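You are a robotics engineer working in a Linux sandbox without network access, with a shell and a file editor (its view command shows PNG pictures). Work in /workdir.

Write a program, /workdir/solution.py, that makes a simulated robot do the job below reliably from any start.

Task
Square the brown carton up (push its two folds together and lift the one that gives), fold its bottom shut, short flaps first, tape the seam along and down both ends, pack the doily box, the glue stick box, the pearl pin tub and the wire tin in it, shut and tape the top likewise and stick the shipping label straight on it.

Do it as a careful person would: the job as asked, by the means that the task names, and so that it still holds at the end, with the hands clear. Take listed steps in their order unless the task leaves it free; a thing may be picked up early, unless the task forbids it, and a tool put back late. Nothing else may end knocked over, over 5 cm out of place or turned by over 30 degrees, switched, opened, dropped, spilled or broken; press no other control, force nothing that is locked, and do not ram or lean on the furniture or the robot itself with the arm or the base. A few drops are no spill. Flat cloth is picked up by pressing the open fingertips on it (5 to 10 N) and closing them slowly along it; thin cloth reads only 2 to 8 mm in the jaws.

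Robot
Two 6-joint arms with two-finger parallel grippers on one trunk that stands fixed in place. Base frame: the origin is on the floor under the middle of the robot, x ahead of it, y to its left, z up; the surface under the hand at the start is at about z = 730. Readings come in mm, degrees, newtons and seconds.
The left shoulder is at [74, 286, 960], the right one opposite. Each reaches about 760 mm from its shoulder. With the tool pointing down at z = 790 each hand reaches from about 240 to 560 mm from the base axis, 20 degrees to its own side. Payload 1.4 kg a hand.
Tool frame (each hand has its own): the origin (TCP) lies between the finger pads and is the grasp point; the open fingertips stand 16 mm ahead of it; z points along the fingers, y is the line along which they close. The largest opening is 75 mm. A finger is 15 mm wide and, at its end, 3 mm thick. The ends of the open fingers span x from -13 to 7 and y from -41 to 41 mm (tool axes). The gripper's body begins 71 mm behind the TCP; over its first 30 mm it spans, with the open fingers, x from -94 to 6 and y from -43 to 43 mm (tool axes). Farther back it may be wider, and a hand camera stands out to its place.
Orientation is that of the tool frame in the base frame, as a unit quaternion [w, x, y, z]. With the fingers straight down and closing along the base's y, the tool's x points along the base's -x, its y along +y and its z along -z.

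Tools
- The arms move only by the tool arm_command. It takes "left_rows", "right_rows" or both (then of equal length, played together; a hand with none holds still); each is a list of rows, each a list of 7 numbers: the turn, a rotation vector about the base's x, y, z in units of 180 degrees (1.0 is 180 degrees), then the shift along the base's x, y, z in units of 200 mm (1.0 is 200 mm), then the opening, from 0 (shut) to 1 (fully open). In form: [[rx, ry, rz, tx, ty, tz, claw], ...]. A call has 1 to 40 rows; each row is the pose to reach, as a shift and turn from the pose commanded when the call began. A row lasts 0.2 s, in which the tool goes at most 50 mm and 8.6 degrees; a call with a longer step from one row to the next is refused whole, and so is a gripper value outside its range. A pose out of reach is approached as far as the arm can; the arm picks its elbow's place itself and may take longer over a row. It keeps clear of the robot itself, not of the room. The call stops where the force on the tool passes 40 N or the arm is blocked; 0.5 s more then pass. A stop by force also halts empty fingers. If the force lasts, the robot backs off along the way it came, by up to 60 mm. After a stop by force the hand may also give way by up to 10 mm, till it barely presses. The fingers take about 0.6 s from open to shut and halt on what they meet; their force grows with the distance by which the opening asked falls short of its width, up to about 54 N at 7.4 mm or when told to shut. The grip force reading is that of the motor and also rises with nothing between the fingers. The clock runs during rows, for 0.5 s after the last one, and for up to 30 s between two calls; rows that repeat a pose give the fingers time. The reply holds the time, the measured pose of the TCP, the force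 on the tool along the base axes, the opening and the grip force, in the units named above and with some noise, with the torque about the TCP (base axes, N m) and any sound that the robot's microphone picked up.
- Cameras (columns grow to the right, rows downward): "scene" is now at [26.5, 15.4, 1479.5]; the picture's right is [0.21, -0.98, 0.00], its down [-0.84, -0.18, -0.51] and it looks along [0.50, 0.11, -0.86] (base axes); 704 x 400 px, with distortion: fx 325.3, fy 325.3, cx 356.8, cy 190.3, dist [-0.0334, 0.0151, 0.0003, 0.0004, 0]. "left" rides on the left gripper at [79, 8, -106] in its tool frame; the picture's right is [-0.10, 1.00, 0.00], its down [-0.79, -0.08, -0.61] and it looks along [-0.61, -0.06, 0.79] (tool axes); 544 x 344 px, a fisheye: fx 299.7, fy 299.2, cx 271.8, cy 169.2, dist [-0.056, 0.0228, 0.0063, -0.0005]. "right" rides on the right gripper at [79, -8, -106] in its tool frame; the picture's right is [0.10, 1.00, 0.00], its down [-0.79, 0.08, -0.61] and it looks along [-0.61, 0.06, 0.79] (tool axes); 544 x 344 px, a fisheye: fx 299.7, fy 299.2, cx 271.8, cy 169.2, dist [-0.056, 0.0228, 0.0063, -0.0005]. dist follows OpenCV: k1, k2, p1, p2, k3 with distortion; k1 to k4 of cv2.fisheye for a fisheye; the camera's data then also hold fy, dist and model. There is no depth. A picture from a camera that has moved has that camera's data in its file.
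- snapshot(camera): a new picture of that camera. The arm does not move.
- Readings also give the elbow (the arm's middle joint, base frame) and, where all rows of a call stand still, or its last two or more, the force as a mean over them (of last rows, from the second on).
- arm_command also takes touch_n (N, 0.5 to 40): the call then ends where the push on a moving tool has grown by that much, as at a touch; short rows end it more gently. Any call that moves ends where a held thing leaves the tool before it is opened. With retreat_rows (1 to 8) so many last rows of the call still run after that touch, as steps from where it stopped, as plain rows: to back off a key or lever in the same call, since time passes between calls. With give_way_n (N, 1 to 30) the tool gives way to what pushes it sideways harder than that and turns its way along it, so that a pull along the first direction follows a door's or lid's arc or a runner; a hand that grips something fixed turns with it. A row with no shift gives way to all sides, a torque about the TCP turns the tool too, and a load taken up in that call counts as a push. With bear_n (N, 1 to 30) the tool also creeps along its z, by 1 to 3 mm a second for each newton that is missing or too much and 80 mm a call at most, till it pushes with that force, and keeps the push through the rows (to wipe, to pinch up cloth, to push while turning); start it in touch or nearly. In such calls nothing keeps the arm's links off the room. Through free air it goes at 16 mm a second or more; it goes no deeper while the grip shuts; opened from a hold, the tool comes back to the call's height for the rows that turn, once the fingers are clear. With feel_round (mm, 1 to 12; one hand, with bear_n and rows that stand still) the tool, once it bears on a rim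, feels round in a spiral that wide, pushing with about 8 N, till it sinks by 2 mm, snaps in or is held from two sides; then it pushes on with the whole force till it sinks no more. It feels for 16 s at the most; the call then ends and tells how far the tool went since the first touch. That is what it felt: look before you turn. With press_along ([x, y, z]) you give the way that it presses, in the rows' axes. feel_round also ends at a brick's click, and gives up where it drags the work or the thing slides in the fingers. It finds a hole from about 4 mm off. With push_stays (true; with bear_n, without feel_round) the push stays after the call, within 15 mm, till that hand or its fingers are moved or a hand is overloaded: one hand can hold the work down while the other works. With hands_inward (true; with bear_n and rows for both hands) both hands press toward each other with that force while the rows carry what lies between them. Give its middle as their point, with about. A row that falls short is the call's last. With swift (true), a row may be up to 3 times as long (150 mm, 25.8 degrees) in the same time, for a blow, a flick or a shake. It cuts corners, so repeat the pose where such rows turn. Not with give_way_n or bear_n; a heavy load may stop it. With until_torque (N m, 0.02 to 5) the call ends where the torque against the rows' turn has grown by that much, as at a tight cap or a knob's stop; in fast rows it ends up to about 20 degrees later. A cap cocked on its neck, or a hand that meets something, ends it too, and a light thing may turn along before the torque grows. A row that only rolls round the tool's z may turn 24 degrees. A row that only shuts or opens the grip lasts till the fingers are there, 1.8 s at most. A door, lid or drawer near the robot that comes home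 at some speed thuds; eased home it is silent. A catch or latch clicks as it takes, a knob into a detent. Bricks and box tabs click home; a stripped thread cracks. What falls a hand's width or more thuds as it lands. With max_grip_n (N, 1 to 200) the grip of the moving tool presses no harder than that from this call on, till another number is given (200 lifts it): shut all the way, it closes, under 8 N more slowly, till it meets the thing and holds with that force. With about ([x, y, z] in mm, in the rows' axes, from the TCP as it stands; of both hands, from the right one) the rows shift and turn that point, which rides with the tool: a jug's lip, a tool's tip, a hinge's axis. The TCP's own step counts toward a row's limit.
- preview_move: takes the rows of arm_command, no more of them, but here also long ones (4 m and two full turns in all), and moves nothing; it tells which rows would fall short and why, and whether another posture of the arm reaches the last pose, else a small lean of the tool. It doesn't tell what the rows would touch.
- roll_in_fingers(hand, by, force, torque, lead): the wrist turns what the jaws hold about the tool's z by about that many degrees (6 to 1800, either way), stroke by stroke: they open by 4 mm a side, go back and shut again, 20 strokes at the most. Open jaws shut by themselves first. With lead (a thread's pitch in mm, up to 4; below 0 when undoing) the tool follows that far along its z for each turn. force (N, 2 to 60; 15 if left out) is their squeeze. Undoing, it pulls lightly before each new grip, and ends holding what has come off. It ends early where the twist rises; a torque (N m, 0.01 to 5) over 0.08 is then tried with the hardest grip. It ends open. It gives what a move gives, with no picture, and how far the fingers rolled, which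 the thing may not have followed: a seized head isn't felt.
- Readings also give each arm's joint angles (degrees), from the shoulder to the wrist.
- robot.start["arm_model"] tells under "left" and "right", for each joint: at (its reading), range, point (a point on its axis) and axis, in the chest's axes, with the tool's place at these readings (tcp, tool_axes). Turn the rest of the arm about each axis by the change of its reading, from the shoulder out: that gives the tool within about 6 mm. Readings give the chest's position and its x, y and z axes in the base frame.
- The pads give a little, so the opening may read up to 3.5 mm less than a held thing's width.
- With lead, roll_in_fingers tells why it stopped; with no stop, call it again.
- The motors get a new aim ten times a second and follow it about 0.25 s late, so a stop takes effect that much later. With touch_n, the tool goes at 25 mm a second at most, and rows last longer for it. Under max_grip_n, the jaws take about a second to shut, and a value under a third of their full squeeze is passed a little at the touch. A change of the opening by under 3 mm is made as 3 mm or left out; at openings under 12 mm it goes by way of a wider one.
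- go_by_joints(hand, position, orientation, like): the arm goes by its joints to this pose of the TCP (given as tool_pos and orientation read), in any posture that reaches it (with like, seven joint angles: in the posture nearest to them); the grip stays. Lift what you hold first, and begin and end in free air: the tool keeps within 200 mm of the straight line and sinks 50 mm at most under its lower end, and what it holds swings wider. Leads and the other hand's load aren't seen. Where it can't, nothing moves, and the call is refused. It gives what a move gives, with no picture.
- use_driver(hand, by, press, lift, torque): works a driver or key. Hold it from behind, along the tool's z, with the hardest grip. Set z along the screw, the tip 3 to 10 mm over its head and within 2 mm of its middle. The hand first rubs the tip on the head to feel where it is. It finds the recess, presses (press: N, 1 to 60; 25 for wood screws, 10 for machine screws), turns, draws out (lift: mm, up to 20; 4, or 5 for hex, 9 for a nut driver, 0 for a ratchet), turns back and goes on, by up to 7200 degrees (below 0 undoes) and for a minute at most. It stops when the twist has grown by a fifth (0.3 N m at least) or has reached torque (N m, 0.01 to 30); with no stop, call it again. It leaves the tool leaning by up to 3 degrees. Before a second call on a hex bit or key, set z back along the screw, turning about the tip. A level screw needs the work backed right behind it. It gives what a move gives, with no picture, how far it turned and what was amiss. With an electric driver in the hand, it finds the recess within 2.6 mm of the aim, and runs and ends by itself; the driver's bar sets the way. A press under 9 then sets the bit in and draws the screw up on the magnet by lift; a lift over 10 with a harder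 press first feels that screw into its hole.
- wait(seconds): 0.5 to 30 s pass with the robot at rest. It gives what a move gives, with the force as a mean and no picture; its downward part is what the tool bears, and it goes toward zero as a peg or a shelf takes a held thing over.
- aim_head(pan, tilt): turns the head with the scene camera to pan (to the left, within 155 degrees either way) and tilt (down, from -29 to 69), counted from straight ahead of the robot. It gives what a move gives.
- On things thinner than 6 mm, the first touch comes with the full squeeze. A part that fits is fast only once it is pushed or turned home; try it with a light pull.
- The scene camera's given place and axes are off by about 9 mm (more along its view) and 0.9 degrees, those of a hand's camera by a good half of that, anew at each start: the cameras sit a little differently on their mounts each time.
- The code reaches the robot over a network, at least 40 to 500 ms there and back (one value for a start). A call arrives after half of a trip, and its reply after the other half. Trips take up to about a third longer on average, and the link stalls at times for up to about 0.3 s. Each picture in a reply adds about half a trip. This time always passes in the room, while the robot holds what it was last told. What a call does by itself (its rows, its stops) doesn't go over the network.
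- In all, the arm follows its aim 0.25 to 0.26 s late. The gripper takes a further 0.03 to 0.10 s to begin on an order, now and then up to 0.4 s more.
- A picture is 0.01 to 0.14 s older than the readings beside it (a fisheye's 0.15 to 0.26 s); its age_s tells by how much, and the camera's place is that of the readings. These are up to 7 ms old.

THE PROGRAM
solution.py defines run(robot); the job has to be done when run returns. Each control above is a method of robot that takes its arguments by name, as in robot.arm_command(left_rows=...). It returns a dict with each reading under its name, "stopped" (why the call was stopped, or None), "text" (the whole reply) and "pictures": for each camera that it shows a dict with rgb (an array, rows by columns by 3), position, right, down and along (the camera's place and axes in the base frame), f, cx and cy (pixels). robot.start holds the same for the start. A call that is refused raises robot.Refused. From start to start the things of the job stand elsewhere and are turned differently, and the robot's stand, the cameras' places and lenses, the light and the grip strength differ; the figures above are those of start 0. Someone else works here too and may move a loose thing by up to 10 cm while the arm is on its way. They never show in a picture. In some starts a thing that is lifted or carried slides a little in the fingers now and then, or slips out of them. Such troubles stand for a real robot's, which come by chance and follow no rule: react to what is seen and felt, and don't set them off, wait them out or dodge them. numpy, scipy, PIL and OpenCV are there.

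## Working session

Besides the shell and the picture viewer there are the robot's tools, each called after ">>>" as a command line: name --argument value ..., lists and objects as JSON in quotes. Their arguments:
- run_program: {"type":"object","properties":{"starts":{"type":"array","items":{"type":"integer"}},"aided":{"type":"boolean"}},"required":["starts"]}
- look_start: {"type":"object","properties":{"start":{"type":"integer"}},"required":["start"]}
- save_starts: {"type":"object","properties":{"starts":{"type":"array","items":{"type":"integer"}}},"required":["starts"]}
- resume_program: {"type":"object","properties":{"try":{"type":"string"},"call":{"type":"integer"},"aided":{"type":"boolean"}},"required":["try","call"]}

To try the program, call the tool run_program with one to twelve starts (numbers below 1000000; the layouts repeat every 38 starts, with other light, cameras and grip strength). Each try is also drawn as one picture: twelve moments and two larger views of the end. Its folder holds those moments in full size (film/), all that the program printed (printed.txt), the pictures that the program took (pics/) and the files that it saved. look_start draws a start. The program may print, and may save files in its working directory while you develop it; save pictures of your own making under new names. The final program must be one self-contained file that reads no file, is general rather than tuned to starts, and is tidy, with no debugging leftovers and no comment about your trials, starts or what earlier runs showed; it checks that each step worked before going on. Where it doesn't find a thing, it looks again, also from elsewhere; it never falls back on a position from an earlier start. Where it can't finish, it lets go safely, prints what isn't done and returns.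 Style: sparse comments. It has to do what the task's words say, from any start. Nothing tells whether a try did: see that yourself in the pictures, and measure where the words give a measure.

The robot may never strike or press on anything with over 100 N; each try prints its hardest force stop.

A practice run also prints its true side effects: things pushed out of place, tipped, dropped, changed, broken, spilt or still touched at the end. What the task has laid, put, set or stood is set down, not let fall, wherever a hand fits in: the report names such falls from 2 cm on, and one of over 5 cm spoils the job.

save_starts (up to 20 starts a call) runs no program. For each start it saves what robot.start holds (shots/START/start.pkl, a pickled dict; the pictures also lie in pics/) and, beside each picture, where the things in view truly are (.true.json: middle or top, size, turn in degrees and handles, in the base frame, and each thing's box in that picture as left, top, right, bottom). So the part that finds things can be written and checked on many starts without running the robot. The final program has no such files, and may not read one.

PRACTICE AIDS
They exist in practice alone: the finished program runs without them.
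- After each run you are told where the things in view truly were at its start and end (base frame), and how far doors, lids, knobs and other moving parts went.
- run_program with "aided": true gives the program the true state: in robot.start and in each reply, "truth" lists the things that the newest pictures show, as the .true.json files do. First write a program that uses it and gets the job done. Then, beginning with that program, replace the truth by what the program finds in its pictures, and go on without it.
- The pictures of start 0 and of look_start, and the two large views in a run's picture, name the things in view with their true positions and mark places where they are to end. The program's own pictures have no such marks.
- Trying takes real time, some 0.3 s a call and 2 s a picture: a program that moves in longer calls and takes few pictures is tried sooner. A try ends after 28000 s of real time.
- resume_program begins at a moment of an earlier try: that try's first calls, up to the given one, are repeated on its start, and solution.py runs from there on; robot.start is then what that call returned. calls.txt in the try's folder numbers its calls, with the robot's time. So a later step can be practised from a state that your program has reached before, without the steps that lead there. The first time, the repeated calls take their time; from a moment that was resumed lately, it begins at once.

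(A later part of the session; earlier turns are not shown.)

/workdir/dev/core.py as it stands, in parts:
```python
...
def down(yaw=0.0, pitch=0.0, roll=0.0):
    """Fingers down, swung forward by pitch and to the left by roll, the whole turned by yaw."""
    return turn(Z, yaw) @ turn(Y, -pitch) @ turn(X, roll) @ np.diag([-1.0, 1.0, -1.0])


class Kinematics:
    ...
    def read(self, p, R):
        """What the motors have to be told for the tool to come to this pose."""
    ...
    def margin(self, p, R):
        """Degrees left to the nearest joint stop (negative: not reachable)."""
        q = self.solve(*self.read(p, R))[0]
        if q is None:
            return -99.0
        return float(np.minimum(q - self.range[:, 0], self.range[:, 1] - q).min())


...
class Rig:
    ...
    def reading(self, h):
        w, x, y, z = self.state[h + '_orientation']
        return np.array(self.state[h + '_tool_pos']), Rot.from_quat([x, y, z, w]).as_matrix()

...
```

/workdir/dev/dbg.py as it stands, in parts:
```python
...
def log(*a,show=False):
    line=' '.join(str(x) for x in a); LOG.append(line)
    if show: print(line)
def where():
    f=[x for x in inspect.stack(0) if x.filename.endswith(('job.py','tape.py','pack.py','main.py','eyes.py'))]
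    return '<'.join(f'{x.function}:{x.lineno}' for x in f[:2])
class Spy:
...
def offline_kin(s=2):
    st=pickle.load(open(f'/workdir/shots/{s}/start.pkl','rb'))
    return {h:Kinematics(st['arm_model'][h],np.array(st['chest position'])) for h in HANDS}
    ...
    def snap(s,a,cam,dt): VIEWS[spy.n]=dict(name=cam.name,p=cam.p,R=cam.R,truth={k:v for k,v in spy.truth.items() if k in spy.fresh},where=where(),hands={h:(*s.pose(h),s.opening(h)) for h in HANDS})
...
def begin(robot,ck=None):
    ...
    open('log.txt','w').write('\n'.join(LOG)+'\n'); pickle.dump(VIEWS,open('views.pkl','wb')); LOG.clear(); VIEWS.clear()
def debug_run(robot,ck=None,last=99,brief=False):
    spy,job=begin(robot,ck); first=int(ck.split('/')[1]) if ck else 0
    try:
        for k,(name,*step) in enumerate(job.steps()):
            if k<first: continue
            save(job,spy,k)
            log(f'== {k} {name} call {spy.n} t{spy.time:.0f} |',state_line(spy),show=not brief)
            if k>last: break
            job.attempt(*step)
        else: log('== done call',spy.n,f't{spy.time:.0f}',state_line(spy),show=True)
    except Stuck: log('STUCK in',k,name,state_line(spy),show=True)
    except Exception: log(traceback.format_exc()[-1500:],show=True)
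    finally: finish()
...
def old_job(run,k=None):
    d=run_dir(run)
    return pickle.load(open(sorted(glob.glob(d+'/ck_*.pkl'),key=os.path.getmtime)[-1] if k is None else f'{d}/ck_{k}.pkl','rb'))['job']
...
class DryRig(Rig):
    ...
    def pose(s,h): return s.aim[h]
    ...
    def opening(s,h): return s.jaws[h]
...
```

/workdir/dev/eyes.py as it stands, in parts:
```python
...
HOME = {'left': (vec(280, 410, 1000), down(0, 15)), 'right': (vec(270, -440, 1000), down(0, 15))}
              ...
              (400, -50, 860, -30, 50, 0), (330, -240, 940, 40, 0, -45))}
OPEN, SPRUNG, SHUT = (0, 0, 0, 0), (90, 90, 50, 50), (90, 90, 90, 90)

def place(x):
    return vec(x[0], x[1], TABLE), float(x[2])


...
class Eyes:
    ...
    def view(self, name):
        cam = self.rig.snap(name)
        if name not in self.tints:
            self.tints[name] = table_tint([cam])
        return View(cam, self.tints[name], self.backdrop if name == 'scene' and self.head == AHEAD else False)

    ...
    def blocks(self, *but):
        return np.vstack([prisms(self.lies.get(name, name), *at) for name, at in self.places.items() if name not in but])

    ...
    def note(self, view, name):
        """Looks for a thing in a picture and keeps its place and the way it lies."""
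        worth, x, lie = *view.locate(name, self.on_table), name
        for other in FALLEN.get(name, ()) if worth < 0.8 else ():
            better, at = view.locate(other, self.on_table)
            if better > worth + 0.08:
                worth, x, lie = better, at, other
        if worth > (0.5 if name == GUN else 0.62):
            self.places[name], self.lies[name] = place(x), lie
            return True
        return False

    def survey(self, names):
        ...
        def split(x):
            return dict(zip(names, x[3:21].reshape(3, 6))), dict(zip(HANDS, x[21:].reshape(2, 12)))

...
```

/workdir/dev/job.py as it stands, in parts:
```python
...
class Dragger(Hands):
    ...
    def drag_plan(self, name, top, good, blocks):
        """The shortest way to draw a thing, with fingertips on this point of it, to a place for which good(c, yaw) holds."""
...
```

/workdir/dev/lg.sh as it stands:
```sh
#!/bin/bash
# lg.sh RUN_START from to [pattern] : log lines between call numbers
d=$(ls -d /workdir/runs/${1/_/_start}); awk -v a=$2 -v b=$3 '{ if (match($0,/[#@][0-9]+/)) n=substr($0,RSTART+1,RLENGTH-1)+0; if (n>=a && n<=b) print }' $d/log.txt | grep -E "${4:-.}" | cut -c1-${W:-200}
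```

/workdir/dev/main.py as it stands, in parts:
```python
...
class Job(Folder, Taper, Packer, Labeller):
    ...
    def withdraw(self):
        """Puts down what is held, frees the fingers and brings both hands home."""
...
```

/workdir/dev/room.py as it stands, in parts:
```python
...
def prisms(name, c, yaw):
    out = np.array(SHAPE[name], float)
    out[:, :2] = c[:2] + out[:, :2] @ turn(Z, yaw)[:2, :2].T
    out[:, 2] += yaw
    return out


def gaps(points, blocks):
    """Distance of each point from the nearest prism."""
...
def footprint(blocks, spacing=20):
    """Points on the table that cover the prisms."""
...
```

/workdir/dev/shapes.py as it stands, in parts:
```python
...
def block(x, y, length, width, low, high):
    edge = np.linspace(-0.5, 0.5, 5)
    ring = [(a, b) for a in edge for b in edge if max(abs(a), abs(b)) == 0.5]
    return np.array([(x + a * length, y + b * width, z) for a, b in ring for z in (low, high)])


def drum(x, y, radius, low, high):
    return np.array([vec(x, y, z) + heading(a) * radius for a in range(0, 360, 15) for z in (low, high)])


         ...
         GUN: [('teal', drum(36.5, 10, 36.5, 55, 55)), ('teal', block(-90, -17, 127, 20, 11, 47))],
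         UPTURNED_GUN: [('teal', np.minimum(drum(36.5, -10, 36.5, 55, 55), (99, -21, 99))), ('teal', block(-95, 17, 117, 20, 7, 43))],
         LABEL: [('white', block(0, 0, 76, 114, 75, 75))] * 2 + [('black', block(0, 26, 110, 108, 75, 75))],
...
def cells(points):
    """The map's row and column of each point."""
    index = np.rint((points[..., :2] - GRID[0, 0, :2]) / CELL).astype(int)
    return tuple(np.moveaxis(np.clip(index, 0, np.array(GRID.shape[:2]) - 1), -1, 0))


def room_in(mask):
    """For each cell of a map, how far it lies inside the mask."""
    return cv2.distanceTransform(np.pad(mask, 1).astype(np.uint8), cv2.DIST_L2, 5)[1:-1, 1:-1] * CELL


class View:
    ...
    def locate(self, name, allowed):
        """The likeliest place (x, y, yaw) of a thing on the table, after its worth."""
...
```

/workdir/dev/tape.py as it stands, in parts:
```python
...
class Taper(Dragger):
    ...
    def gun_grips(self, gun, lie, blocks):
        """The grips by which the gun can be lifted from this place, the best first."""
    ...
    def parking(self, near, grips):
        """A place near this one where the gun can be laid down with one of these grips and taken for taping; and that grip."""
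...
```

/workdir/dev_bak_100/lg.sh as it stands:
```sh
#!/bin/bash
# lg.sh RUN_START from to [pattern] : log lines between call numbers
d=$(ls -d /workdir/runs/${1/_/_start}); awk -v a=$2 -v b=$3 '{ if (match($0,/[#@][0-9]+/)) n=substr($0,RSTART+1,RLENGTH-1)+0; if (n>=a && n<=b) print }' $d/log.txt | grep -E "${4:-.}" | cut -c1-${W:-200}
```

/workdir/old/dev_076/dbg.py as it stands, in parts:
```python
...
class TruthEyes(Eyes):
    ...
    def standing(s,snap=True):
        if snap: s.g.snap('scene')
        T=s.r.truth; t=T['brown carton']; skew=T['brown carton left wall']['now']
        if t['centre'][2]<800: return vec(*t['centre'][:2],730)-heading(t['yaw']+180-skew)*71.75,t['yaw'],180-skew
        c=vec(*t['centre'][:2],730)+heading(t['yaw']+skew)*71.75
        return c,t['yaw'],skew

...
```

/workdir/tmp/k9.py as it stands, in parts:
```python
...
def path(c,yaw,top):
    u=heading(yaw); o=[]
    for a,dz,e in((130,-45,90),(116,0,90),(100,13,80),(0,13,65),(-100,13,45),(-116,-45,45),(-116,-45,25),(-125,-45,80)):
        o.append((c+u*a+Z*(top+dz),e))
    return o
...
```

View /workdir/tmp/a.png

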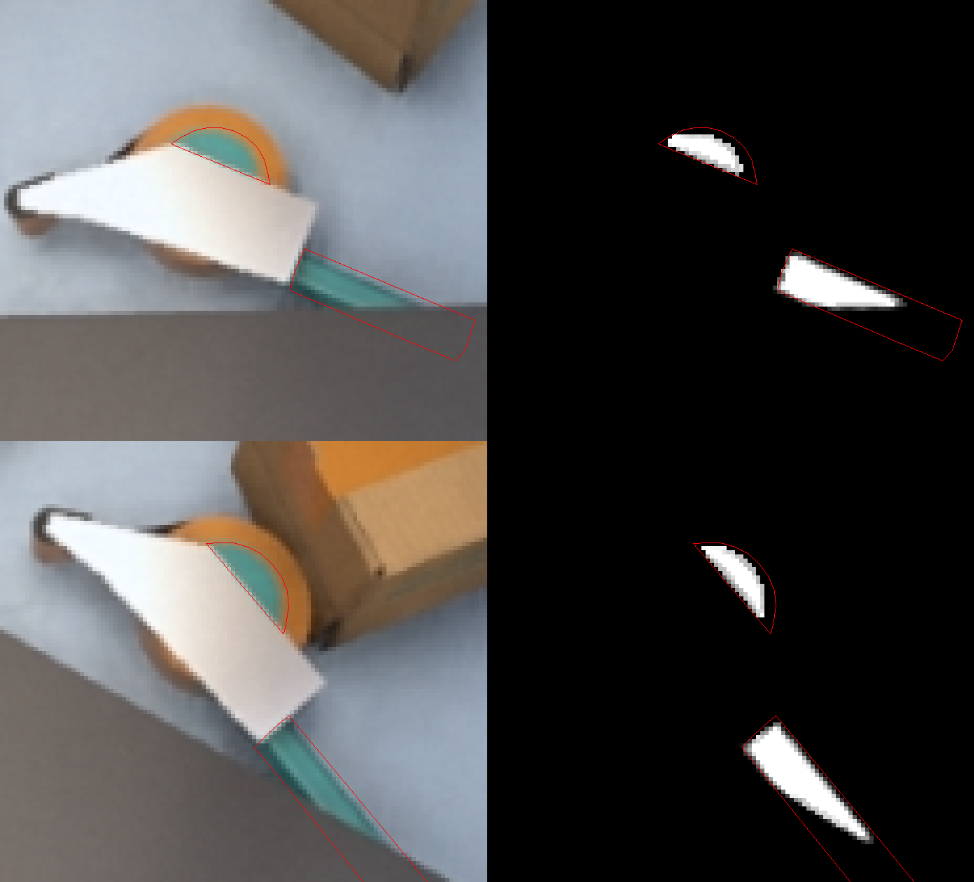

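```bash
cd /workdir/dev; python3 - <<'EOF'
def sub(f,a,b,n=1):
    s=open(f).read(); assert s.count(a)>=1,(f,a); assert n!=1 or s.count(a)==1,(f,a,s.count(a)); open(f,'w').write(s.replace(a,b))
sub('shapes.py',"np.minimum(drum(36.5, -10, 36.5, 55, 55), (99, -21, 99))), ('teal', block(-95, 17, 117, 20, 7, 43))]","np.minimum(drum(36.5, -10, 34, 54, 54), (99, -20, 99))), ('teal', block(-95, 17, 117, 19, 8, 42))]")
sub('eyes.py','''        worth, x, lie = *view.locate(name, self.on_table), name
        for other in FALLEN.get(name, ()) if worth < 0.8 else ():
            better, at = view.locate(other, self.on_table)
            if better > worth + 0.08:
                worth, x, lie = better, at, other
        if worth > (0.5 if name == GUN else 0.62):
            self.places[name], self.lies[name] = place(x), lie
            return True
        return False
''','''        best = 0.0
        for lie in (name, *FALLEN.get(name, ())):
            worth, x = view.locate(lie, self.on_table)
            if best < 0.25 and worth - LEAST_WORTH.get(lie, 0.62) > best:
                best, self.places[name], self.lies[name] = worth - LEAST_WORTH.get(lie, 0.62), place(x), lie
        return best > 0
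''')
sub('eyes.py',"OPEN, SPRUNG, SHUT","LEAST_WORTH = {GUN: 0.5, UPTURNED_GUN: 0.38}\nOPEN, SPRUNG, SHUT")
EOF
cat > ../tmp/t_gun.py <<'EOF'
import sys; sys.path.insert(0,'/workdir/dev')
from dbg import *
rng=np.random.default_rng(0)
job=old_job('101_12',5); e=job.eyes; job.rig.aim=dict(HOME)
print({k:(v[0][:2],round(v[1])) for k,v in e.places.items()},job.gun_park)
e.lies={n:n for n in e.places}
res=[]; ims=[]
cases=[((762,-341,162.8),GUN),((243,-12,66),UPTURNED_GUN)]
while len(cases)<int(sys.argv[1]):
    c=vec(*(rng.normal((520,-190),(130,170))),730); yaw=rng.uniform(-180,180); lie=(GUN,UPTURNED_GUN)[rng.integers(2)]
    body=footprint(prisms(lie,c,yaw))
    if gaps(body,e.blocks(GUN,*SIZE)).min()<0 or room_in(e.extent)[cells(c)]<40: continue
    cases.append(((*c[:2],yaw),lie))
for x,lie in cases:
    gun=e.places[GUN]=place(x); e.lies[GUN]=lie; t=time.time()
    fixed=e.blocks(GUN,*SIZE); grips=job.gun_grips(gun,lie,fixed); o=''
    if not grips:
        plan=job.drag_plan(GUN, vec(*prisms(lie, *gun)[1, :2], TABLE + 57), lambda *at: job.gun_grips(at, lie, fixed), fixed)
        o=f'drag {plan[0]} {plan[3][:2]}' if plan else 'NONE'
        if plan: gun=gun[0]+plan[3],gun[1]; grips=job.gun_grips(gun,lie,fixed)
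    if grips:
        try:
            park,grip=job.parking(job.gun_park,grips); o+=f' grip {grip[0][0]} {"F" if grip[1][0,0]<0 else "B"} {math.degrees(math.acos(-grip[1][2,2])):.0f} park {park[0][:2]} {park[1]}'
        except Stuck: o+=' NOPARK'
    print(np.round(x),lie[:3],o,f'{time.time()-t:.1f}s')
EOF
python3 ../tmp/t_gun.py 40
```

```text
{'tape gun': (array([ 461.9, -426.5]), 64), 'shipping label': (array([535.2, 331.8]), -109), 'poster': (array([633.8, -17.4]), 12), 'doily box': (array([285.6, 239.9]), 165), 'glue stick box': (array([369.6, 345.6]), -96), 'pearl pin tub': (array([ 492., -272.]), 4), 'wire tin': (array([ 396., -304.]), -1), 'carton': (array([420.4, -61.6]), -44)} (array([ 461.9, -426.5,  730. ]), 64)
[ 762. -341.  163.] tap drag right [-220.    0.] grip -60.0 B 25 park [ 453.  -417.2] 64 1.7s
[243 -12  66] upt drag right [50.  86.6] grip -105.0 F 10 park [ 453.  -417.2] 64 1.7s
[ 643. -310.  157.] tap drag right [-100.    0.] grip -60.0 B 25 park [ 453.  -417.2] 64 1.7s
[ 358. -314.  131.] tap  grip -60.0 B 20 park [ 453.  -417.2] 64 1.3s
[ 698. -303.   53.] tap  grip -60.0 F 55 park [ 447.9 -415.9] 56 1.3s
[ 532. -316.  173.] upt  grip -105.0 B 25 park [ 453.  -417.2] 64 1.2s
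[ 566. -301.  140.] tap  grip -60.0 B 25 park [ 453.  -417.2] 64 1.3s
[ 714. -404.  -64.] upt drag right [-56.4  20.5] grip -105.0 F 40 park [ 453.  -417.2] 64 1.4s
[ 605. -409. -126.] upt drag right [-76.6  64.3] grip -105.0 B 25 park [ 453.  -417.2] 64 1.6s
[ 463. -389. -147.] tap  grip -60.0 B 5 park [ 453.  -417.2] 64 1.3s
[ 757. -414.  162.] upt drag right [-244.3   88.9] grip -105.0 B 25 park [ 453.  -417.2] 64 1.8s
[ 346. -428.  109.] tap  grip -60.0 B 20 park [ 453.  -417.2] 64 1.4s
[ 499. -373.  -21.] upt  grip -105.0 F 25 park [ 453.  -417.2] 64 1.4s
[ 570. -289. -174.] upt drag right [-46.   38.6] grip -105.0 B 25 park [ 453.  -417.2] 64 1.6s
[ 506. -327. -152.] tap  grip -60.0 B 10 park [ 453.  -417.2] 64 1.4s
[ 531. -334.  160.] upt  grip -105.0 B 25 park [ 453.  -417.2] 64 1.4s
[ 519. -443. -159.] tap  grip -60.0 B 10 park [ 453.  -417.2] 64 1.4s
[ 500. -441.  130.] upt  grip -105.0 B 25 park [ 453.  -417.2] 64 1.4s
[ 600. -224.  148.] upt drag right [-94.  -34.2] grip -105.0 B 10 park [ 453.  -417.2] 64 1.8s
[ 513. -238.  172.] upt  grip -105.0 B 25 park [ 453.  -417.2] 64 1.4s
[ 434. -294.   37.] upt  grip -105.0 F 25 park [ 453.  -417.2] 64 1.4s
[ 727. -404. -114.] upt drag right [-220.    0.] grip -105.0 B 10 park [ 453.  -417.2] 64 1.7s
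[ 290. -354.   -7.] upt drag right [100.   0.] grip -125.0 F 5 park [ 453.  -417.2] 64 2.0s
[456. 109. -43.] upt NONE 0.3s
[ 852. -245.   -5.] tap NONE 1.1s
[ 541. -331.  -50.] upt drag right [60.  0.] grip -105.0 F 5 park [ 453.  -417.2] 64 1.7s
[ 461. -371.  -33.] tap  grip -60.0 F 40 park [ 453.  -417.2] 64 1.5s
[ 336. -331.  173.] tap  grip -60.0 B 20 park [ 453.  -417.2] 64 1.4s
[ 655. -323.  173.] upt drag right [-131.6   47.9] grip -105.0 B 25 park [ 453.  -417.2] 64 1.8s
[ 491. -280. -146.] tap  grip -60.0 B 10 park [ 453.  -417.2] 64 1.3s
[ 535. -372.   -9.] tap  grip -60.0 F 40 park [ 453.  -417.2] 64 1.3s
[ 615. -389. -136.] tap drag right [-46.   38.6] grip -60.0 B 25 park [ 453.  -417.2] 64 1.6s
[ 501. -297. -134.] tap  grip -60.0 B 10 park [ 453.  -417.2] 64 1.4s
[ 486. -269.  131.] upt  grip -105.0 B 10 park [ 453.  -417.2] 64 1.3s
[ 482. -346. -117.] tap  grip -60.0 B 20 park [ 453.  -417.2] 64 1.3s
[ 565. -285.  -61.] upt drag right [ 10.4 -59.1] grip -105.0 B 10 park [ 453.  -417.2] 64 1.7s
[ 567. -248.   53.] upt  grip -105.0 F 25 park [ 453.  -417.2] 64 1.3s
[ 671. -375.   65.] tap drag right [-94.   34.2] grip -60.0 B 20 park [ 453.  -417.2] 64 1.6s
[ 393. -295.   89.] upt  grip -105.0 B 20 park [ 453.  -417.2] 64 1.3s
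[ 727. -376.  -85.] tap drag right [-140.    0.] grip -60.0 B 20 park [ 453.  -417.2] 64 1.5s
```

```bash
cd /workdir/dev; python3 - <<'EOF'
def sub(f,a,b,n=1):
    s=open(f).read(); assert s.count(a)>=1,(f,a); assert n!=1 or s.count(a)==1,(f,a,s.count(a)); open(f,'w').write(s.replace(a,b))
sub('dbg.py',"def debug_run(robot,ck=None,last=99,brief=False):\n    spy,job=begin(robot,ck); first=int(ck.split('/')[1]) if ck else 0\n    try:\n",
'''def debug_run(robot,ck=None,last=99,brief=False,upset=0,before=None):
    spy,job=begin(robot,ck); first=int(ck.split('/')[1]) if ck else 0
    try:
        if before: before(job)
        if upset:
            rig=job.rig; spy.n=upset
            for h in HANDS: rig.aim[h],rig.order[h],rig.jaws[h]=rig.pose(h),rig.reading(h),rig.opening(h)
            job.withdraw()
''')
EOF
cat > ../solution.py <<'EOF'
import sys; sys.path.insert(0,'/workdir/dev')
from dbg import *
def run(robot): debug_run(robot,'101_12/5',last=4+1,upset=208)
EOF
```

```text
(no output)
```

>>> resume_program --try "101_start12" --call 208 --aided true

```text
start 12: the program ran to its end; ended at 682 s after 127 calls; force stops 0; side effects: none; picture: runs/102_start12/film.png
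truly, at the start (base frame, mm): brown carton middle [352.0, -94.0, 732.0], turned -71.0 degrees; doily box middle [457.0, 192.0, 746.0], turned 98.0 degrees; brown carton inside top [315.0, -108.0, 803.0], turned -71.0 degrees; glue stick box middle [370.0, 343.0, 741.0], turned -96.0 degrees; pearl pin tub middle [611.0, -205.0, 747.0], turned -66.0 degrees; wire tin middle [634.0, -303.0, 743.0], turned -72.0 degrees; shipping label middle [537.0, 329.0, 805.0], turned -108.0 degrees; brown carton left top flap middle [415.0, -41.0, 738.0], turned to 0.0 degrees (shut 90.0, open 0.0); teal tape gun middle [435.0, -413.0, 759.0], turned 18.0 degrees; label feeder middle [562.0, 321.0, 767.0], turned -108.0 degrees; brown carton left wall middle [342.0, -66.0, 738.0], turned to 2.0 degrees (shut 90.0, open 0.0); brown carton front top flap middle [429.0, -68.0, 732.0], turned to 0.0 degrees (shut 90.0, open 0.0); brown carton back bottom flap middle [321.0, -253.0, 741.0], turned to 0.0 degrees (shut 90.0, open 0.0); brown carton left bottom flap middle [269.0, -92.0, 738.0], turned to 0.0 degrees (shut 90.0, open 0.0); brown carton front bottom flap middle [275.0, -121.0, 732.0], turned to 0.0 degrees (shut 90.0, open 0.0); brown carton back wall middle [398.0, -227.0, 741.0], turned to 178.0 degrees (shut 90.0, open 0.0)
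truly, at the end (base frame, mm): brown carton middle [352.0, -105.0, 846.0], turned -43.0 degrees; doily box middle [286.0, 238.0, 746.0], turned 165.0 degrees; brown carton inside top [401.0, -52.0, 886.0], turned -43.0 degrees; glue stick box middle [370.0, 343.0, 741.0], turned -96.0 degrees; pearl pin tub middle [378.0, -402.0, 747.0], turned -94.0 degrees; wire tin middle [390.0, -302.0, 743.0], turned -73.0 degrees; shipping label middle [537.0, 329.0, 805.0], turned -108.0 degrees; doily ruffle middle [214.0, 574.0, 769.0], turned 31.0 degrees; ribbon bow middle [320.0, 595.0, 762.0], turned 101.0 degrees; doily ruffle middle [132.0, 558.0, 769.0], turned -16.0 degrees; teal tape gun middle [475.0, -421.0, 759.0], turned 63.0 degrees; doily ruffle middle [198.0, 659.0, 769.0], turned -110.0 degrees; pick board middle [206.0, 617.0, 743.0], turned -79.0 degrees; doily ruffle middle [280.0, 675.0, 769.0], turned -63.0 degrees; label feeder middle [562.0, 321.0, 767.0], turned -108.0 degrees; brown carton front bottom flap middle [376.0, -79.0, 892.0], turned to 90.3 degrees (shut 90.0, open 0.0)
truly, parts that move: brown carton left top flap turns from 90 (shut) to 0 (open) degrees: 0 at the start, 0 to 0 on the way, 0 at the end; brown carton left wall turns from 90 (shut) to 0 (open) degrees: 2 at the start, 2 to 135 on the way, 87.3 at the end; brown carton front top flap turns from 90 (shut) to 0 (open) degrees: 0 at the start, -5.5 to 1.6 on the way, 1.6 at the end; brown carton back bottom flap turns from 90 (shut) to 0 (open) degrees: 0 at the start, -1.3 to 90.3 on the way, 90.3 at the end; brown carton left bottom flap turns from 90 (shut) to 0 (open) degrees: 0 at the start, -5.7 to 98.3 on the way, 90 at the end; brown carton front bottom flap turns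 from 90 (shut) to 0 (open) degrees: 0 at the start, 0 to 90.4 on the way, 90.3 at the end; brown carton back wall turns from 90 (shut) to 0 (open) degrees: 178 at the start, 45 to 178 on the way, 92.7 at the end; brown carton back top flap turns from 90 (shut) to 0 (open) degrees: 0 at the start, -2 to 5.9 on the way, -1 at the end
== 5 taping the bottom call 212 t411 | c[372, -120, 846] y-46 t90 bbf=53 fbf=53 lbf=89 lw=87 rbf=90
  #238 drag:129<park:168  R [ 509.1 -342.9  825. ] F[-0.4  0.5 -0.6] o24.0  stopped in row 2 (right hand): the held thing left the tool; the commanded pose is now the measured one 
  #249 take_gun:93<park:161  R [ 601.3 -344.7  841.3] F[1.  0.9 0.3] o0.0  stopped in row 5 (right hand): the held thing left the tool; the commanded pose is now the measured one 
!! #249 Upset stopped in row 5 (right hand): the held thing left the tool; the commanded pose is now the measured one take_gun:93<park:161
@335 taped [1.0, 1.0, 1.0] 0.3s
== 6 turning the carton over call 335 t681 | c[352, -105, 846] y-43 t90 bbf=90 fbf=90 ftf=2 lbf=90 lw=87 rbf=90
```

```bash
cd /workdir/dev; W=190 ./lg.sh 102 0 0 2>/dev/null; W=190 ./lg.sh 102_12 212 300 | grep -v "home:\|view:\|locate \(doily\|glue\|wire\|pearl\)\|set_down\|take:\|withdraw" | head -70
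```

```text
== 5 taping the bottom call 212 t411 | c[372, -120, 846] y-46 t90 bbf=53 fbf=53 lbf=89 lw=87 rbf=90
@213 carton [430.1 -70.8] -44.6 skew 86.6 [90. 90. 59. 60.] agree 0.75 err [4.2 1.7] 1.4 -0.8 | c[372, -120, 846] y-46 t90 bbf=53 fbf=53 lbf=89 lw=87 rbf=90 0.1s
@214 locate tape gun worth 0.76 [ 760.8 -340.8  162.9] err [297.8  89.2] -79.1 (old) 0.4s
@214 locate upturned tape gun worth 0.12 [ 469.  -212.9  -42. ] err [  6.  217.1] 76.0 (old) 0.1s
@214 drag_plan ('right', array([[-0.6,  0.1,  0.8],
       [ 0. ,  1. , -0. ],
       [-0.8,  0. , -0.6]]), array([ 723. , -339.6,  787. ]), array([-220.,    0.,    0.])) 0.5s
@219 confirm pearl pin tub  err [1.6 1.4] 0.0
@223 spot (array([ 380., -400.,  730.]), -17.321394902390434, 50) 0.4s
  #229 drag:119<park:168  R [ 709.5 -341.4  888.8] F[-4.1  0.9 -0.1] o73.7   
@231 confirm tape gun  err [-1.5  4.5] 0.6
  #232 drag:122<park:168  R [ 709.6 -342.8  836.9] F[-6.1  0.1 -0.2] o24.4   
  #233 drag:123<park:168  R [ 707.9 -342.7  834.2] F[ 3.5 -0.3 -0.6] o24.4   
  #234 touch_down:53<drag:124 {'touch_n': 6} R [ 721.4 -342.6  815.6] F[2.3 0.2 0.8] o24.4  stopped in row 12 (right hand): touch [line] 
  #235 drag:125<park:168  R [ 722.9 -342.6  808.1] F[-0.5 -0.2  7.2] o24.2   
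  #236 bear:60<drag:126 {'seconds': 0.5} L [276.1 417.  997.1] F[-0.7  0.5  0.4] o68.0 R [ 722.9 -342.6  808.1] F[-0.9 -0.3  8.3] o24.2   
  #237 drag:128<park:168  R [ 499.5 -341.7  808.3] F[-2.6 -0.8  7.6] o24.6   
  #238 drag:129<park:168  R [ 509.1 -342.9  825. ] F[-0.4  0.5 -0.6] o24.0  stopped in row 2 (right hand): the held thing left the tool; the commanded pose is now the measured one 
  #239 drag:129<park:168  R [ 500.2 -340.7  818.1] F[ 0.8 -0.7 -0.2] o24.0   
  #240 drag:130<park:168  R [ 497.6 -341.4  906.5] F[ 0.3  0.  -0.6] o24.0   
@242 locate tape gun worth 0.82 [ 540.5 -337.9  163. ] err [2.5 3.1] 0.0 0.4s
@242 locate upturned tape gun worth 0.18 [ 422.  -392.1 -147. ] err [-116.   -51.1] 50.0 0.1s
@242 parking ((array([ 473. , -417.2,  730. ]), 64), (array([-60., -17.,   1.]), array([[ 0.9, -0. , -0.4],
       [-0. , -1. ,  0. ],
       [-0.4,  0. , -0.9]]))) 1.3s
  #244 take_gun:79<park:161  R [ 602.1 -338.4  818.7] F[2.6 0.  0.7] o69.7   
@246 confirm tape gun  err [1.8 3.3] 0.0
  #247 take_gun:82<park:161 {'touch_n': 15} R [ 603.2 -344.2  766.1] F[-0.1  1.1  0.3] o55.0   
  #248 take_gun:86<park:161 {'max_grip_n': 200} R [ 603.1 -344.8  765.5] F[-3.8  0.6  0.7] o21.8   
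  #249 take_gun:93<park:161  R [ 601.3 -344.7  841.3] F[1.  0.9 0.3] o0.0  stopped in row 5 (right hand): the held thing left the tool; the commanded pose is now the measured one 
!! #249 Upset stopped in row 5 (right hand): the held thing left the tool; the commanded pose is now the measured one take_gun:93<park:161
@254 carton [428.8 -69.9] -45.1 skew 85.2 [90.  90.  54.2 54.2] agree 0.74 err [2.9 2.6] 0.9 -2.2 | c[372, -120, 846] y-46 t90 bbf=53 fbf=53 lbf=89 lw=87 rbf=90 0.1s
@255 locate tape gun worth 0.82 [ 558.  -327.4  161.9] err [2.  3.6] -0.1 0.4s
@255 locate upturned tape gun worth 0.14 [ 428.7 -390.7 -145. ] err [-127.3  -59.7] 53.0 0.1s
@255 parking ((array([ 473. , -417.2,  730. ]), 64), (array([-60., -17.,   1.]), array([[ 0.9, -0. , -0.4],
       [-0. , -1. ,  0. ],
       [-0.4,  0. , -0.9]]))) 1.2s
  #257 take_gun:79<park:161  R [ 622.3 -332.8  818.4] F[-3.4  0.7  0.4] o70.0   
@259 confirm tape gun  err [1.8 2.3] 0.1
  #260 take_gun:82<park:161 {'touch_n': 15} R [ 619.  -334.5  765.3] F[-0.2 -0.3  0.9] o55.0   
  #261 take_gun:86<park:161 {'max_grip_n': 200} R [ 618.2 -334.2  763.5] F[0.  0.4 0.8] o21.8   
  #262 take_gun:93<park:161  R [ 619.3 -333.8  834.3] F[ 1.   0.2 -5.1] o21.8   
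  #263 carry_gun:109<park:162  R [ 461.5 -482.6  952.4] F[ 2.6 -0.9 -3.6] o21.8   
  #264 lay_gun:135<park:163  R [ 462.  -483.2  785.6] F[-2.2  0.3 -2.9] o21.8   
  #265 lay_gun:136<park:163 {'touch_n': 15} R [ 462.8 -483.2  762.1] F[ 2.5 -1.  -3.6] o21.8   
  #266 lay_gun:139<park:163  R [ 461.7 -485.5  760.5] F[-0.8  0.3 -1.8] o21.8   
  #267 lay_gun:140<park:163 {'max_grip_n': 200} R [ 461.7 -484.9  760.2] F[ 0.6  0.6 -0.3] o54.8   
  #268 lay_gun:141<park:163  R [ 462.5 -483.6  850.3] F[-1.1  0.1 -1. ] o54.8   
@270 locate tape gun worth 0.83 [ 476.2 -418.3   64.2] err [3.2 3.7] 0.2 0.3s
@270 locate upturned tape gun worth 0.20 [ 408.4 -405.2 -165.6] err [-64.6  16.8] -49.6 0.1s
@271 carton [429.3 -70.1] -44.9 skew 85.7 [90.  90.  55.8 56. ] agree 0.74 err [3.5 2.4] 1.1 -1.7 | c[372, -120, 846] y-46 t90 bbf=53 fbf=53 lbf=89 lw=87 rbf=90 0.1s
  #272 go:315<carry:321  L [ 323.8   27.6 1030.1] F[-2.7  0.2 -1.9] o0.0 R [ 514.9 -175.4 1038.5] F[-4.3  0.7 -1.3] o0.0   
@273 expect [ 0.2 -0.2  0.2] c[372, -120, 846] y-46 t90 bbf=53 fbf=53 lbf=89 lw=87 rbf=90
  #274 go:315<carry:323  L [329.9  22.8 858. ] F[0.1 0.8 1.1] o0.0 R [ 511.4 -169.5  869.9] F[0.4 0.7 0.6] o0.0   
  #275 go:315<carry:324  L [350.3   7.5 864.5] F[-2.   3.8 -2.5] o0.0 R [ 492.9 -150.3  868.5] F[ 2.  -4.9  1.2] o0.0   
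  #276 go:315<carry:325  L [326.8  22.  863.7] F[-4.5  4.1 -1.3] o0.0 R [ 468.9 -136.1  869.2] F[ 6.6 -6.1  0.1] o0.0   
  #277 go:315<carry:326  L [304.7  40.  857. ] F[ 0.9 -0.5 -0.3] o0.0 R [ 491.3 -155.6  869.8] F[-2.6  0.1  0.3] o0.0   
  #278 go:315<carry:327  L [ 303.8   41.6 1030.3] F[-0.9 -0.1 -1. ] o0.0 R [ 495.6 -161.8 1040.1] F[-2.3  0.1 -1. ] o0.0   
@280 carton [405.6 -49.9] -41.6 skew 84.4 [90.  90.  54.  73.5] agree 0.76 err [2.1 3. ] 1.4 -2.8 | c[352, -103, 846] y-43 t90 bbf=53 fbf=52 lbf=89 lw=87 rbf=90 0.1s
  #281 take_gun:79<tape_seam:182  R [ 466.3 -477.4  818.5] F[-2.   1.1  0.4] o69.7   
@283 confirm tape gun  err [2.7 3.3] 0.1
  #284 take_gun:82<tape_seam:182 {'touch_n': 15} R [ 463.1 -480.6  762.1] F[-1.3  1.1  1.5] o56.8   
  #285 take_gun:86<tape_seam:182 {'max_grip_n': 200} R [ 462.5 -480.4  761.6] F[-0.8  1.9 -0.1] o21.8   
  #286 take_gun:93<tape_seam:182  R [ 466.  -479.   836.3] F[ 3.  -2.5 -4.7] o21.8   
  #287 tape:169<tape_seam:183  R [ 464.3 -477.5  906.1] F[-0.6  0.9 -4.5] o21.8   
  #288 tape:170<tape_seam:183  L [ 343.8   -5.3 1038.8] F[ 1.2 -2.   1.1] o56.1   
@289 expect [0. 0. 0.] c[352, -103, 846] y-43 t90 bbf=53 fbf=52 lbf=89 lw=87 rbf=90
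  #290 tape:172<tape_seam:183  L [345.3  -6.9 968.6] F[ 0.3 -0.7  1.2] o56.1   
  #291 tape:173<tape_seam:183  L [339.7  -1.6 905.4] F[-4.8  5.1 24.7] o55.7   
  #292 bear:60<tape:174 {'seconds': 0.5} L [339.7  -1.4 905.3] F[-4.1  4.7 24.2] o55.7 R [ 464.5 -477.9  906.5] F[ 0.2  0.2 -3.6] o21.8   
```

```bash
cd /workdir/dev; cat > ../solution.py <<'EOF'
import sys; sys.path.insert(0,'/workdir/dev')
from dbg import *
def run(robot):
    Job.tape_seam=lambda s,*a: (s.standing(TALL,SPRUNG),s.park())
    def before(job):
        job.eyes.lies={n:n for n in job.eyes.places}
        wait=job.rig.wait
        def w(t):
            wait(t)
            if 'flip' in where(): job.rig.snap('scene'); log('   gun',job.rig.robot.truth['teal tape gun'],show=True)
        Rig.wait=lambda s,t: w(t)
    debug_run(robot,'097_5/5',last=5,upset=238,before=before)
EOF
```

```text
(no output)
```

>>> resume_program --try "097_start5" --call 238 --aided true

```text
start 5: the program ran to its end; ended at 652 s after 114 calls; force stops 0; side effects: none; picture: runs/103_start5/film.png
truly, at the start (base frame, mm): brown carton middle [319.0, -80.0, 732.0], turned -51.0 degrees; doily box middle [430.0, 112.0, 746.0], turned -31.0 degrees; brown carton inside top [289.0, -105.0, 803.0], turned -51.0 degrees; glue stick box middle [284.0, 119.0, 741.0], turned -145.0 degrees; pearl pin tub middle [593.0, -295.0, 747.0], turned -167.0 degrees; wire tin middle [653.0, -371.0, 743.0], turned -29.0 degrees; shipping label middle [567.0, 284.0, 805.0], turned -113.0 degrees; brown carton left top flap middle [361.0, -8.0, 738.0], turned to 0.0 degrees (shut 90.0, open 0.0); brown carton front top flap middle [383.0, -29.0, 732.0], turned to 0.0 degrees (shut 90.0, open 0.0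); brown carton left wall middle [301.0, -57.0, 738.0], turned to 2.0 degrees (shut 90.0, open 0.0); teal tape gun middle [436.0, -485.0, 759.0], turned 21.0 degrees; brown carton left bottom flap middle [240.0, -105.0, 738.0], turned to 0.0 degrees (shut 90.0, open 0.0); brown carton front bottom flap middle [256.0, -131.0, 732.0], turned to 0.0 degrees (shut 90.0, open 0.0); brown carton back top flap middle [471.0, -137.0, 741.0], turned to 0.0 degrees (shut 90.0, open 0.0); brown carton back wall middle [408.0, -189.0, 741.0], turned to 178.0 degrees (shut 90.0, open 0.0); label feeder middle [591.0, 274.0, 767.0], turned -113.0 degrees
truly, at the end (base frame, mm): brown carton middle [423.0, -190.0, 846.0], turned -40.0 degrees; doily box middle [414.0, 283.0, 746.0], turned -62.0 degrees; brown carton inside top [469.0, -136.0, 886.0], turned -40.0 degrees; glue stick box middle [300.0, 235.0, 741.0], turned 166.0 degrees; pearl pin tub middle [552.0, -308.0, 747.0], turned -169.0 degrees; wire tin middle [464.0, -340.0, 743.0], turned -29.0 degrees; shipping label middle [567.0, 284.0, 805.0], turned -113.0 degrees; doily ruffle middle [214.0, 504.0, 769.0], turned 31.0 degrees; ribbon bow middle [320.0, 524.0, 762.0], turned 101.0 degrees; doily ruffle middle [132.0, 488.0, 769.0], turned -16.0 degrees; doily ruffle middle [280.0, 604.0, 769.0], turned -63.0 degrees; doily ruffle middle [198.0, 588.0, 769.0], turned -110.0 degrees; pick board middle [206.0, 546.0, 743.0], turned -79.0 degrees; teal tape gun middle [463.0, -483.0, 757.0], turned 55.0 degrees; brown carton front bottom flap middle [446.0, -163.0, 892.0], turned to 90.5 degrees (shut 90.0, open 0.0); brown carton front top flap middle [424.0, -190.0, 765.0], turned to 1.4 degrees (shut 90.0,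 open 0.0)
truly, parts that move: brown carton left top flap turns from 90 (shut) to 0 (open) degrees: 0 at the start, -0.1 to 0 on the way, -0.1 at the end; brown carton front top flap turns from 90 (shut) to 0 (open) degrees: 0 at the start, -1.4 to 2.4 on the way, 1.4 at the end; brown carton left wall turns from 90 (shut) to 0 (open) degrees: 2 at the start, 2 to 135 on the way, 87.4 at the end; brown carton left bottom flap turns from 90 (shut) to 0 (open) degrees: 0 at the start, -6 to 91.5 on the way, 90.2 at the end; brown carton front bottom flap turns from 90 (shut) to 0 (open) degrees: 0 at the start, 0 to 90.5 on the way, 90.5 at the end; brown carton back top flap turns from 90 (shut) to 0 (open) degrees: 0 at the start, -1.2 to 2 on the way, -0.9 at the end; brown carton back wall turns from 90 (shut) to 0 (open) degrees: 178 at the start, 45 to 178 on the way, 92.6 at the end; brown carton right bottom flap turns from 90 (shut) to 0 (open) degrees: -0 at the start, -0 to 158.6 on the way, 91.5 at the end
== 5 taping the bottom call 242 t457 | c[423, -190, 846] y-40 t90 bbf=90 fbf=90 lbf=90 lw=87 rbf=92
!! #276 Upset out of reach flip_gun:118<park:162
!! #298 Upset out of reach flip_gun:118<park:162
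!! #320 Upset out of reach flip_gun:118<park:162
!! #341 Upset out of reach flip_gun:118<park:162
!! #352 Stuck out of reach attempt:18
STUCK in 5 taping the bottom c[423, -190, 846] y-40 t90 bbf=90 fbf=90 lbf=90 lw=87 rbf=92
```

```bash
cd /workdir/dev; W=190 ./lg.sh 103_5 242 280 | grep -v "home:\|view:\|locate \(doily\|glue\|wire\|pearl\)\|set_down\|take:\|withdraw" | head -40; python3 - <<'EOF'
from dbg import *
k=offline_kin(2)['right']
for front in (True,False):
    out=[]
    for x,y,z,yaw in product(range(300,520,40),range(-480,-280,40),(1020,1050),range(-180,180,15)):
        way=yaw+180 if front else yaw
        ps=(-25,0,30,60,75) if front else (-58,-30,0,40,60)
        out.append((min(k.margin(vec(x,y,z),down(way,p)) for p in ps),x,y,z,yaw))
    out.sort(reverse=True); print(front,[tuple(np.round(o).astype(int).tolist()) for o in out[:14]])
    print([tuple(np.round(o).astype(int).tolist()) for o in out if 45<=o[4]<=120 and o[1]>=380][:10])
EOF
```

```text
== 5 taping the bottom call 242 t457 | c[423, -190, 846] y-40 t90 bbf=90 fbf=90 lbf=90 lw=87 rbf=92
@243 carton [ 471.2 -134.8] -33.8 skew 103.5 [81.2 91.  84.2 53.5] agree 0.54 err [-0.4  2.4] 6.2 16.1 | c[423, -190, 846] y-40 t90 bbf=90 fbf=90 lbf=90 lw=87 rbf=92 0.2s
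@243 carton [ 476.2 -130.1] -41.0 skew 83.1 [90. 90. 64. 78.] agree 0.82 err [4.6 7.1] -1.0 -4.3 | c[423, -190, 846] y-40 t90 bbf=90 fbf=90 lbf=90 lw=87 rbf=92 0.2s
@244 locate tape gun worth 0.36 [ 576.5 -269.2 -178. ] err [121.5 230.8] -53.0 (old) 0.2s
@244 locate upturned tape gun worth 0.28 [158.8 -91.9  79.2] err [-296.2  408.1] 24.2 (old) 0.4s
@246 locate tape gun worth 0.36 [ 581.8 -273.9  176. ] err [126.8 226.1] -59.0 (old) 0.2s
@246 locate upturned tape gun worth 0.21 [ 154.4 -103.8   81.5] err [-300.6  396.2] 26.5 (old) 0.3s
@248 locate tape gun worth 0.36 [ 578.6 -269.7 -179.5] err [123.6 230.3] -54.5 (old) 0.2s
@248 locate upturned tape gun worth 0.58 [244.3 -11.9  63.9] err [-210.7  488.1] 8.9 (old) 0.3s
@248 drag_plan ('right', array([[-0.6, -0.8,  0. ],
       [-0.8,  0.6,  0. ],
       [ 0. ,  0. , -1. ]]), array([269.3,  16.5, 787. ]), array([100.,   0.,   0.])) 0.9s
  #251 drag:119<park:168  R [261.6  20.  884.9] F[0.1 0.9 0.7] o75.1   
@253 confirm tape gun  err [1.6 1.4] -1.4
  #254 drag:122<park:168  R [263.2  21.  834.7] F[-0.3 -0.4  0.4] o24.1   
  #255 drag:123<park:168  R [262.8  19.7 833.5] F[-0.2 -0.4  1.3] o24.1   
  #256 touch_down:53<drag:124 {'touch_n': 6} R [264.9  23.4 807. ] F[1.6 2.3 3.4] o24.1  stopped in row 10 (right hand): touch [line] 
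  #257 drag:125<park:168  R [264.8  24.  804.6] F[ 0.4 -0.6 15.8] o24.1   
  #258 bear:60<drag:126 {'seconds': 0.5} L [ 286.5  401.5 1003.5] F[ 0.7 -0.6  0.3] o11.8 R [264.7  24.1 804.6] F[ 1.6 -0.5 16.4] o24.1   
  #259 bear:64<drag:126  R [264.9  24.  805.1] F[ 0.4  0.6 14.1] o24.1   
  #260 bear:60<drag:126 {'seconds': 0.5} L [ 286.5  401.5 1003.5] F[1.  0.5 0. ] o11.8 R [264.9  24.  805. ] F[ 1.7 -0.2 13.4] o24.1   
  #261 bear:64<drag:126  R [265.   24.1 805.1] F[ 0.9  0.2 11.6] o24.1   
  #262 bear:60<drag:126 {'seconds': 0.5} L [ 286.5  401.5 1003.5] F[0.2 1.2 0.4] o11.8 R [265.   24.1 805.1] F[ 1.3 -0.5 12.1] o24.1   
  #263 drag:128<park:168  R [363.6  20.3 804.1] F[-0.1  1.  11.8] o24.1   
  #264 drag:129<park:168  R [362.4  19.2 811.2] F[ 1.   1.  -0.4] o24.1   
  #265 drag:130<park:168  R [364.5  17.6 903.3] F[-3.7 -2.3 -1.1] o24.1   
@267 locate tape gun worth 0.34 [ 573.1 -259.3 -163. ] err [ 236.1 -244.3] -49.0 (old) 0.4s
@267 locate upturned tape gun worth 0.75 [339.5 -10.5  64.6] err [2.5 4.5] -1.4 (old) TILT 176 0.4s
@267 parking ((array([ 467.9, -475.9,  730. ]), 56), (array([-105.,   17.,    1.]), array([[-0.9,  0. ,  0.4],
       [ 0. ,  1. ,  0. ],
       [-0.4,  0. , -0.9]]))) 1.4s
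  #269 take_gun:79<park:161  R [273.4 -94.7 816.2] F[0.2 0.1 1.8] o70.3   
@271 confirm tape gun  err [2.8 5.2] -1.3
  #272 take_gun:82<park:161 {'touch_n': 15} R [275.1 -97.6 761.8] F[-0.5 -0.4  0.7] o54.0   
  #273 take_gun:83<park:161 {'touch_n': 15} R [274.9 -95.4 762.8] F[-0.6  0.1 -1.1] o54.0   
  #274 take_gun:86<park:161 {'max_grip_n': 200} R [274.5 -94.8 762.5] F[ 0.1 -0.9  0.3] o21.8   
  #275 take_gun:93<park:161  R [276.9 -93.5 832.3] F[-0.3  0.9 -5.5] o21.8   
  #276 flip_gun:117<park:162  R [ 277.   -96.4 1016.1] F[-0.2 -0.4 -5.1] o21.8   
  ? #277 flip_gun:118<park:162 margin -99 gap 999 plate 132
!! #276 Upset out of reach flip_gun:118<park:162
True [(-9, 300, -360, 1020, 105), (-9, 300, -360, 1020, -135), (-9, 300, -480, 1020, 75), (-10, 340, -320, 1020, -120), (-10, 380, -320, 1020, 105), (-10, 340, -400, 1020, 90), (-10, 340, -440, 1020, -135), (-10, 300, -480, 1020, -150), (-10, 300, -320, 1020, 120), (-10, 340, -360, 1020, 105), (-11, 340, -480, 1020, 75), (-11, 380, -400, 1020, 90), (-11, 380, -360, 1020, -120), (-11, 340, -400, 1020, -135)]
[(-10, 380, -320, 1020, 105), (-11, 380, -400, 1020, 90), (-14, 380, -360, 1020, 105), (-14, 380, -480, 1020, 75), (-15, 420, -320, 1020, 105), (-16, 420, -400, 1020, 90), (-17, 380, -440, 1020, 90), (-17, 380, -320, 1020, 120), (-17, 380, -320, 1050, 105), (-19, 380, -400, 1050, 90)]
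False [(-15, 340, -400, 1020, -105), (-16, 300, -400, 1020, 60), (-16, 300, -400, 1020, -105), (-17, 380, -320, 1020, -90), (-17, 340, -320, 1020, -90), (-17, 340, -440, 1020, 60), (-17, 300, -320, 1020, 75), (-17, 380, -360, 1020, 75), (-17, 300, -480, 1020, -120), (-18, 340, -360, 1020, 75), (-18, 340, -480, 1020, -120), (-18, 300, -320, 1020, -90), (-18, 300, -480, 1020, 45), (-18, 380, -400, 1020, -105)]
[(-17, 380, -360, 1020, 75), (-21, 380, -440, 1020, 60), (-22, 420, -360, 1020, 75), (-23, 380, -480, 1020, 60), (-23, 380, -320, 1020, 75), (-23, 380, -360, 1050, 75), (-25, 380, -400, 1020, 75), (-25, 380, -320, 1020, 90), (-25, 420, -400, 1020, 75), (-26, 380, -400, 1020, 60)]
```

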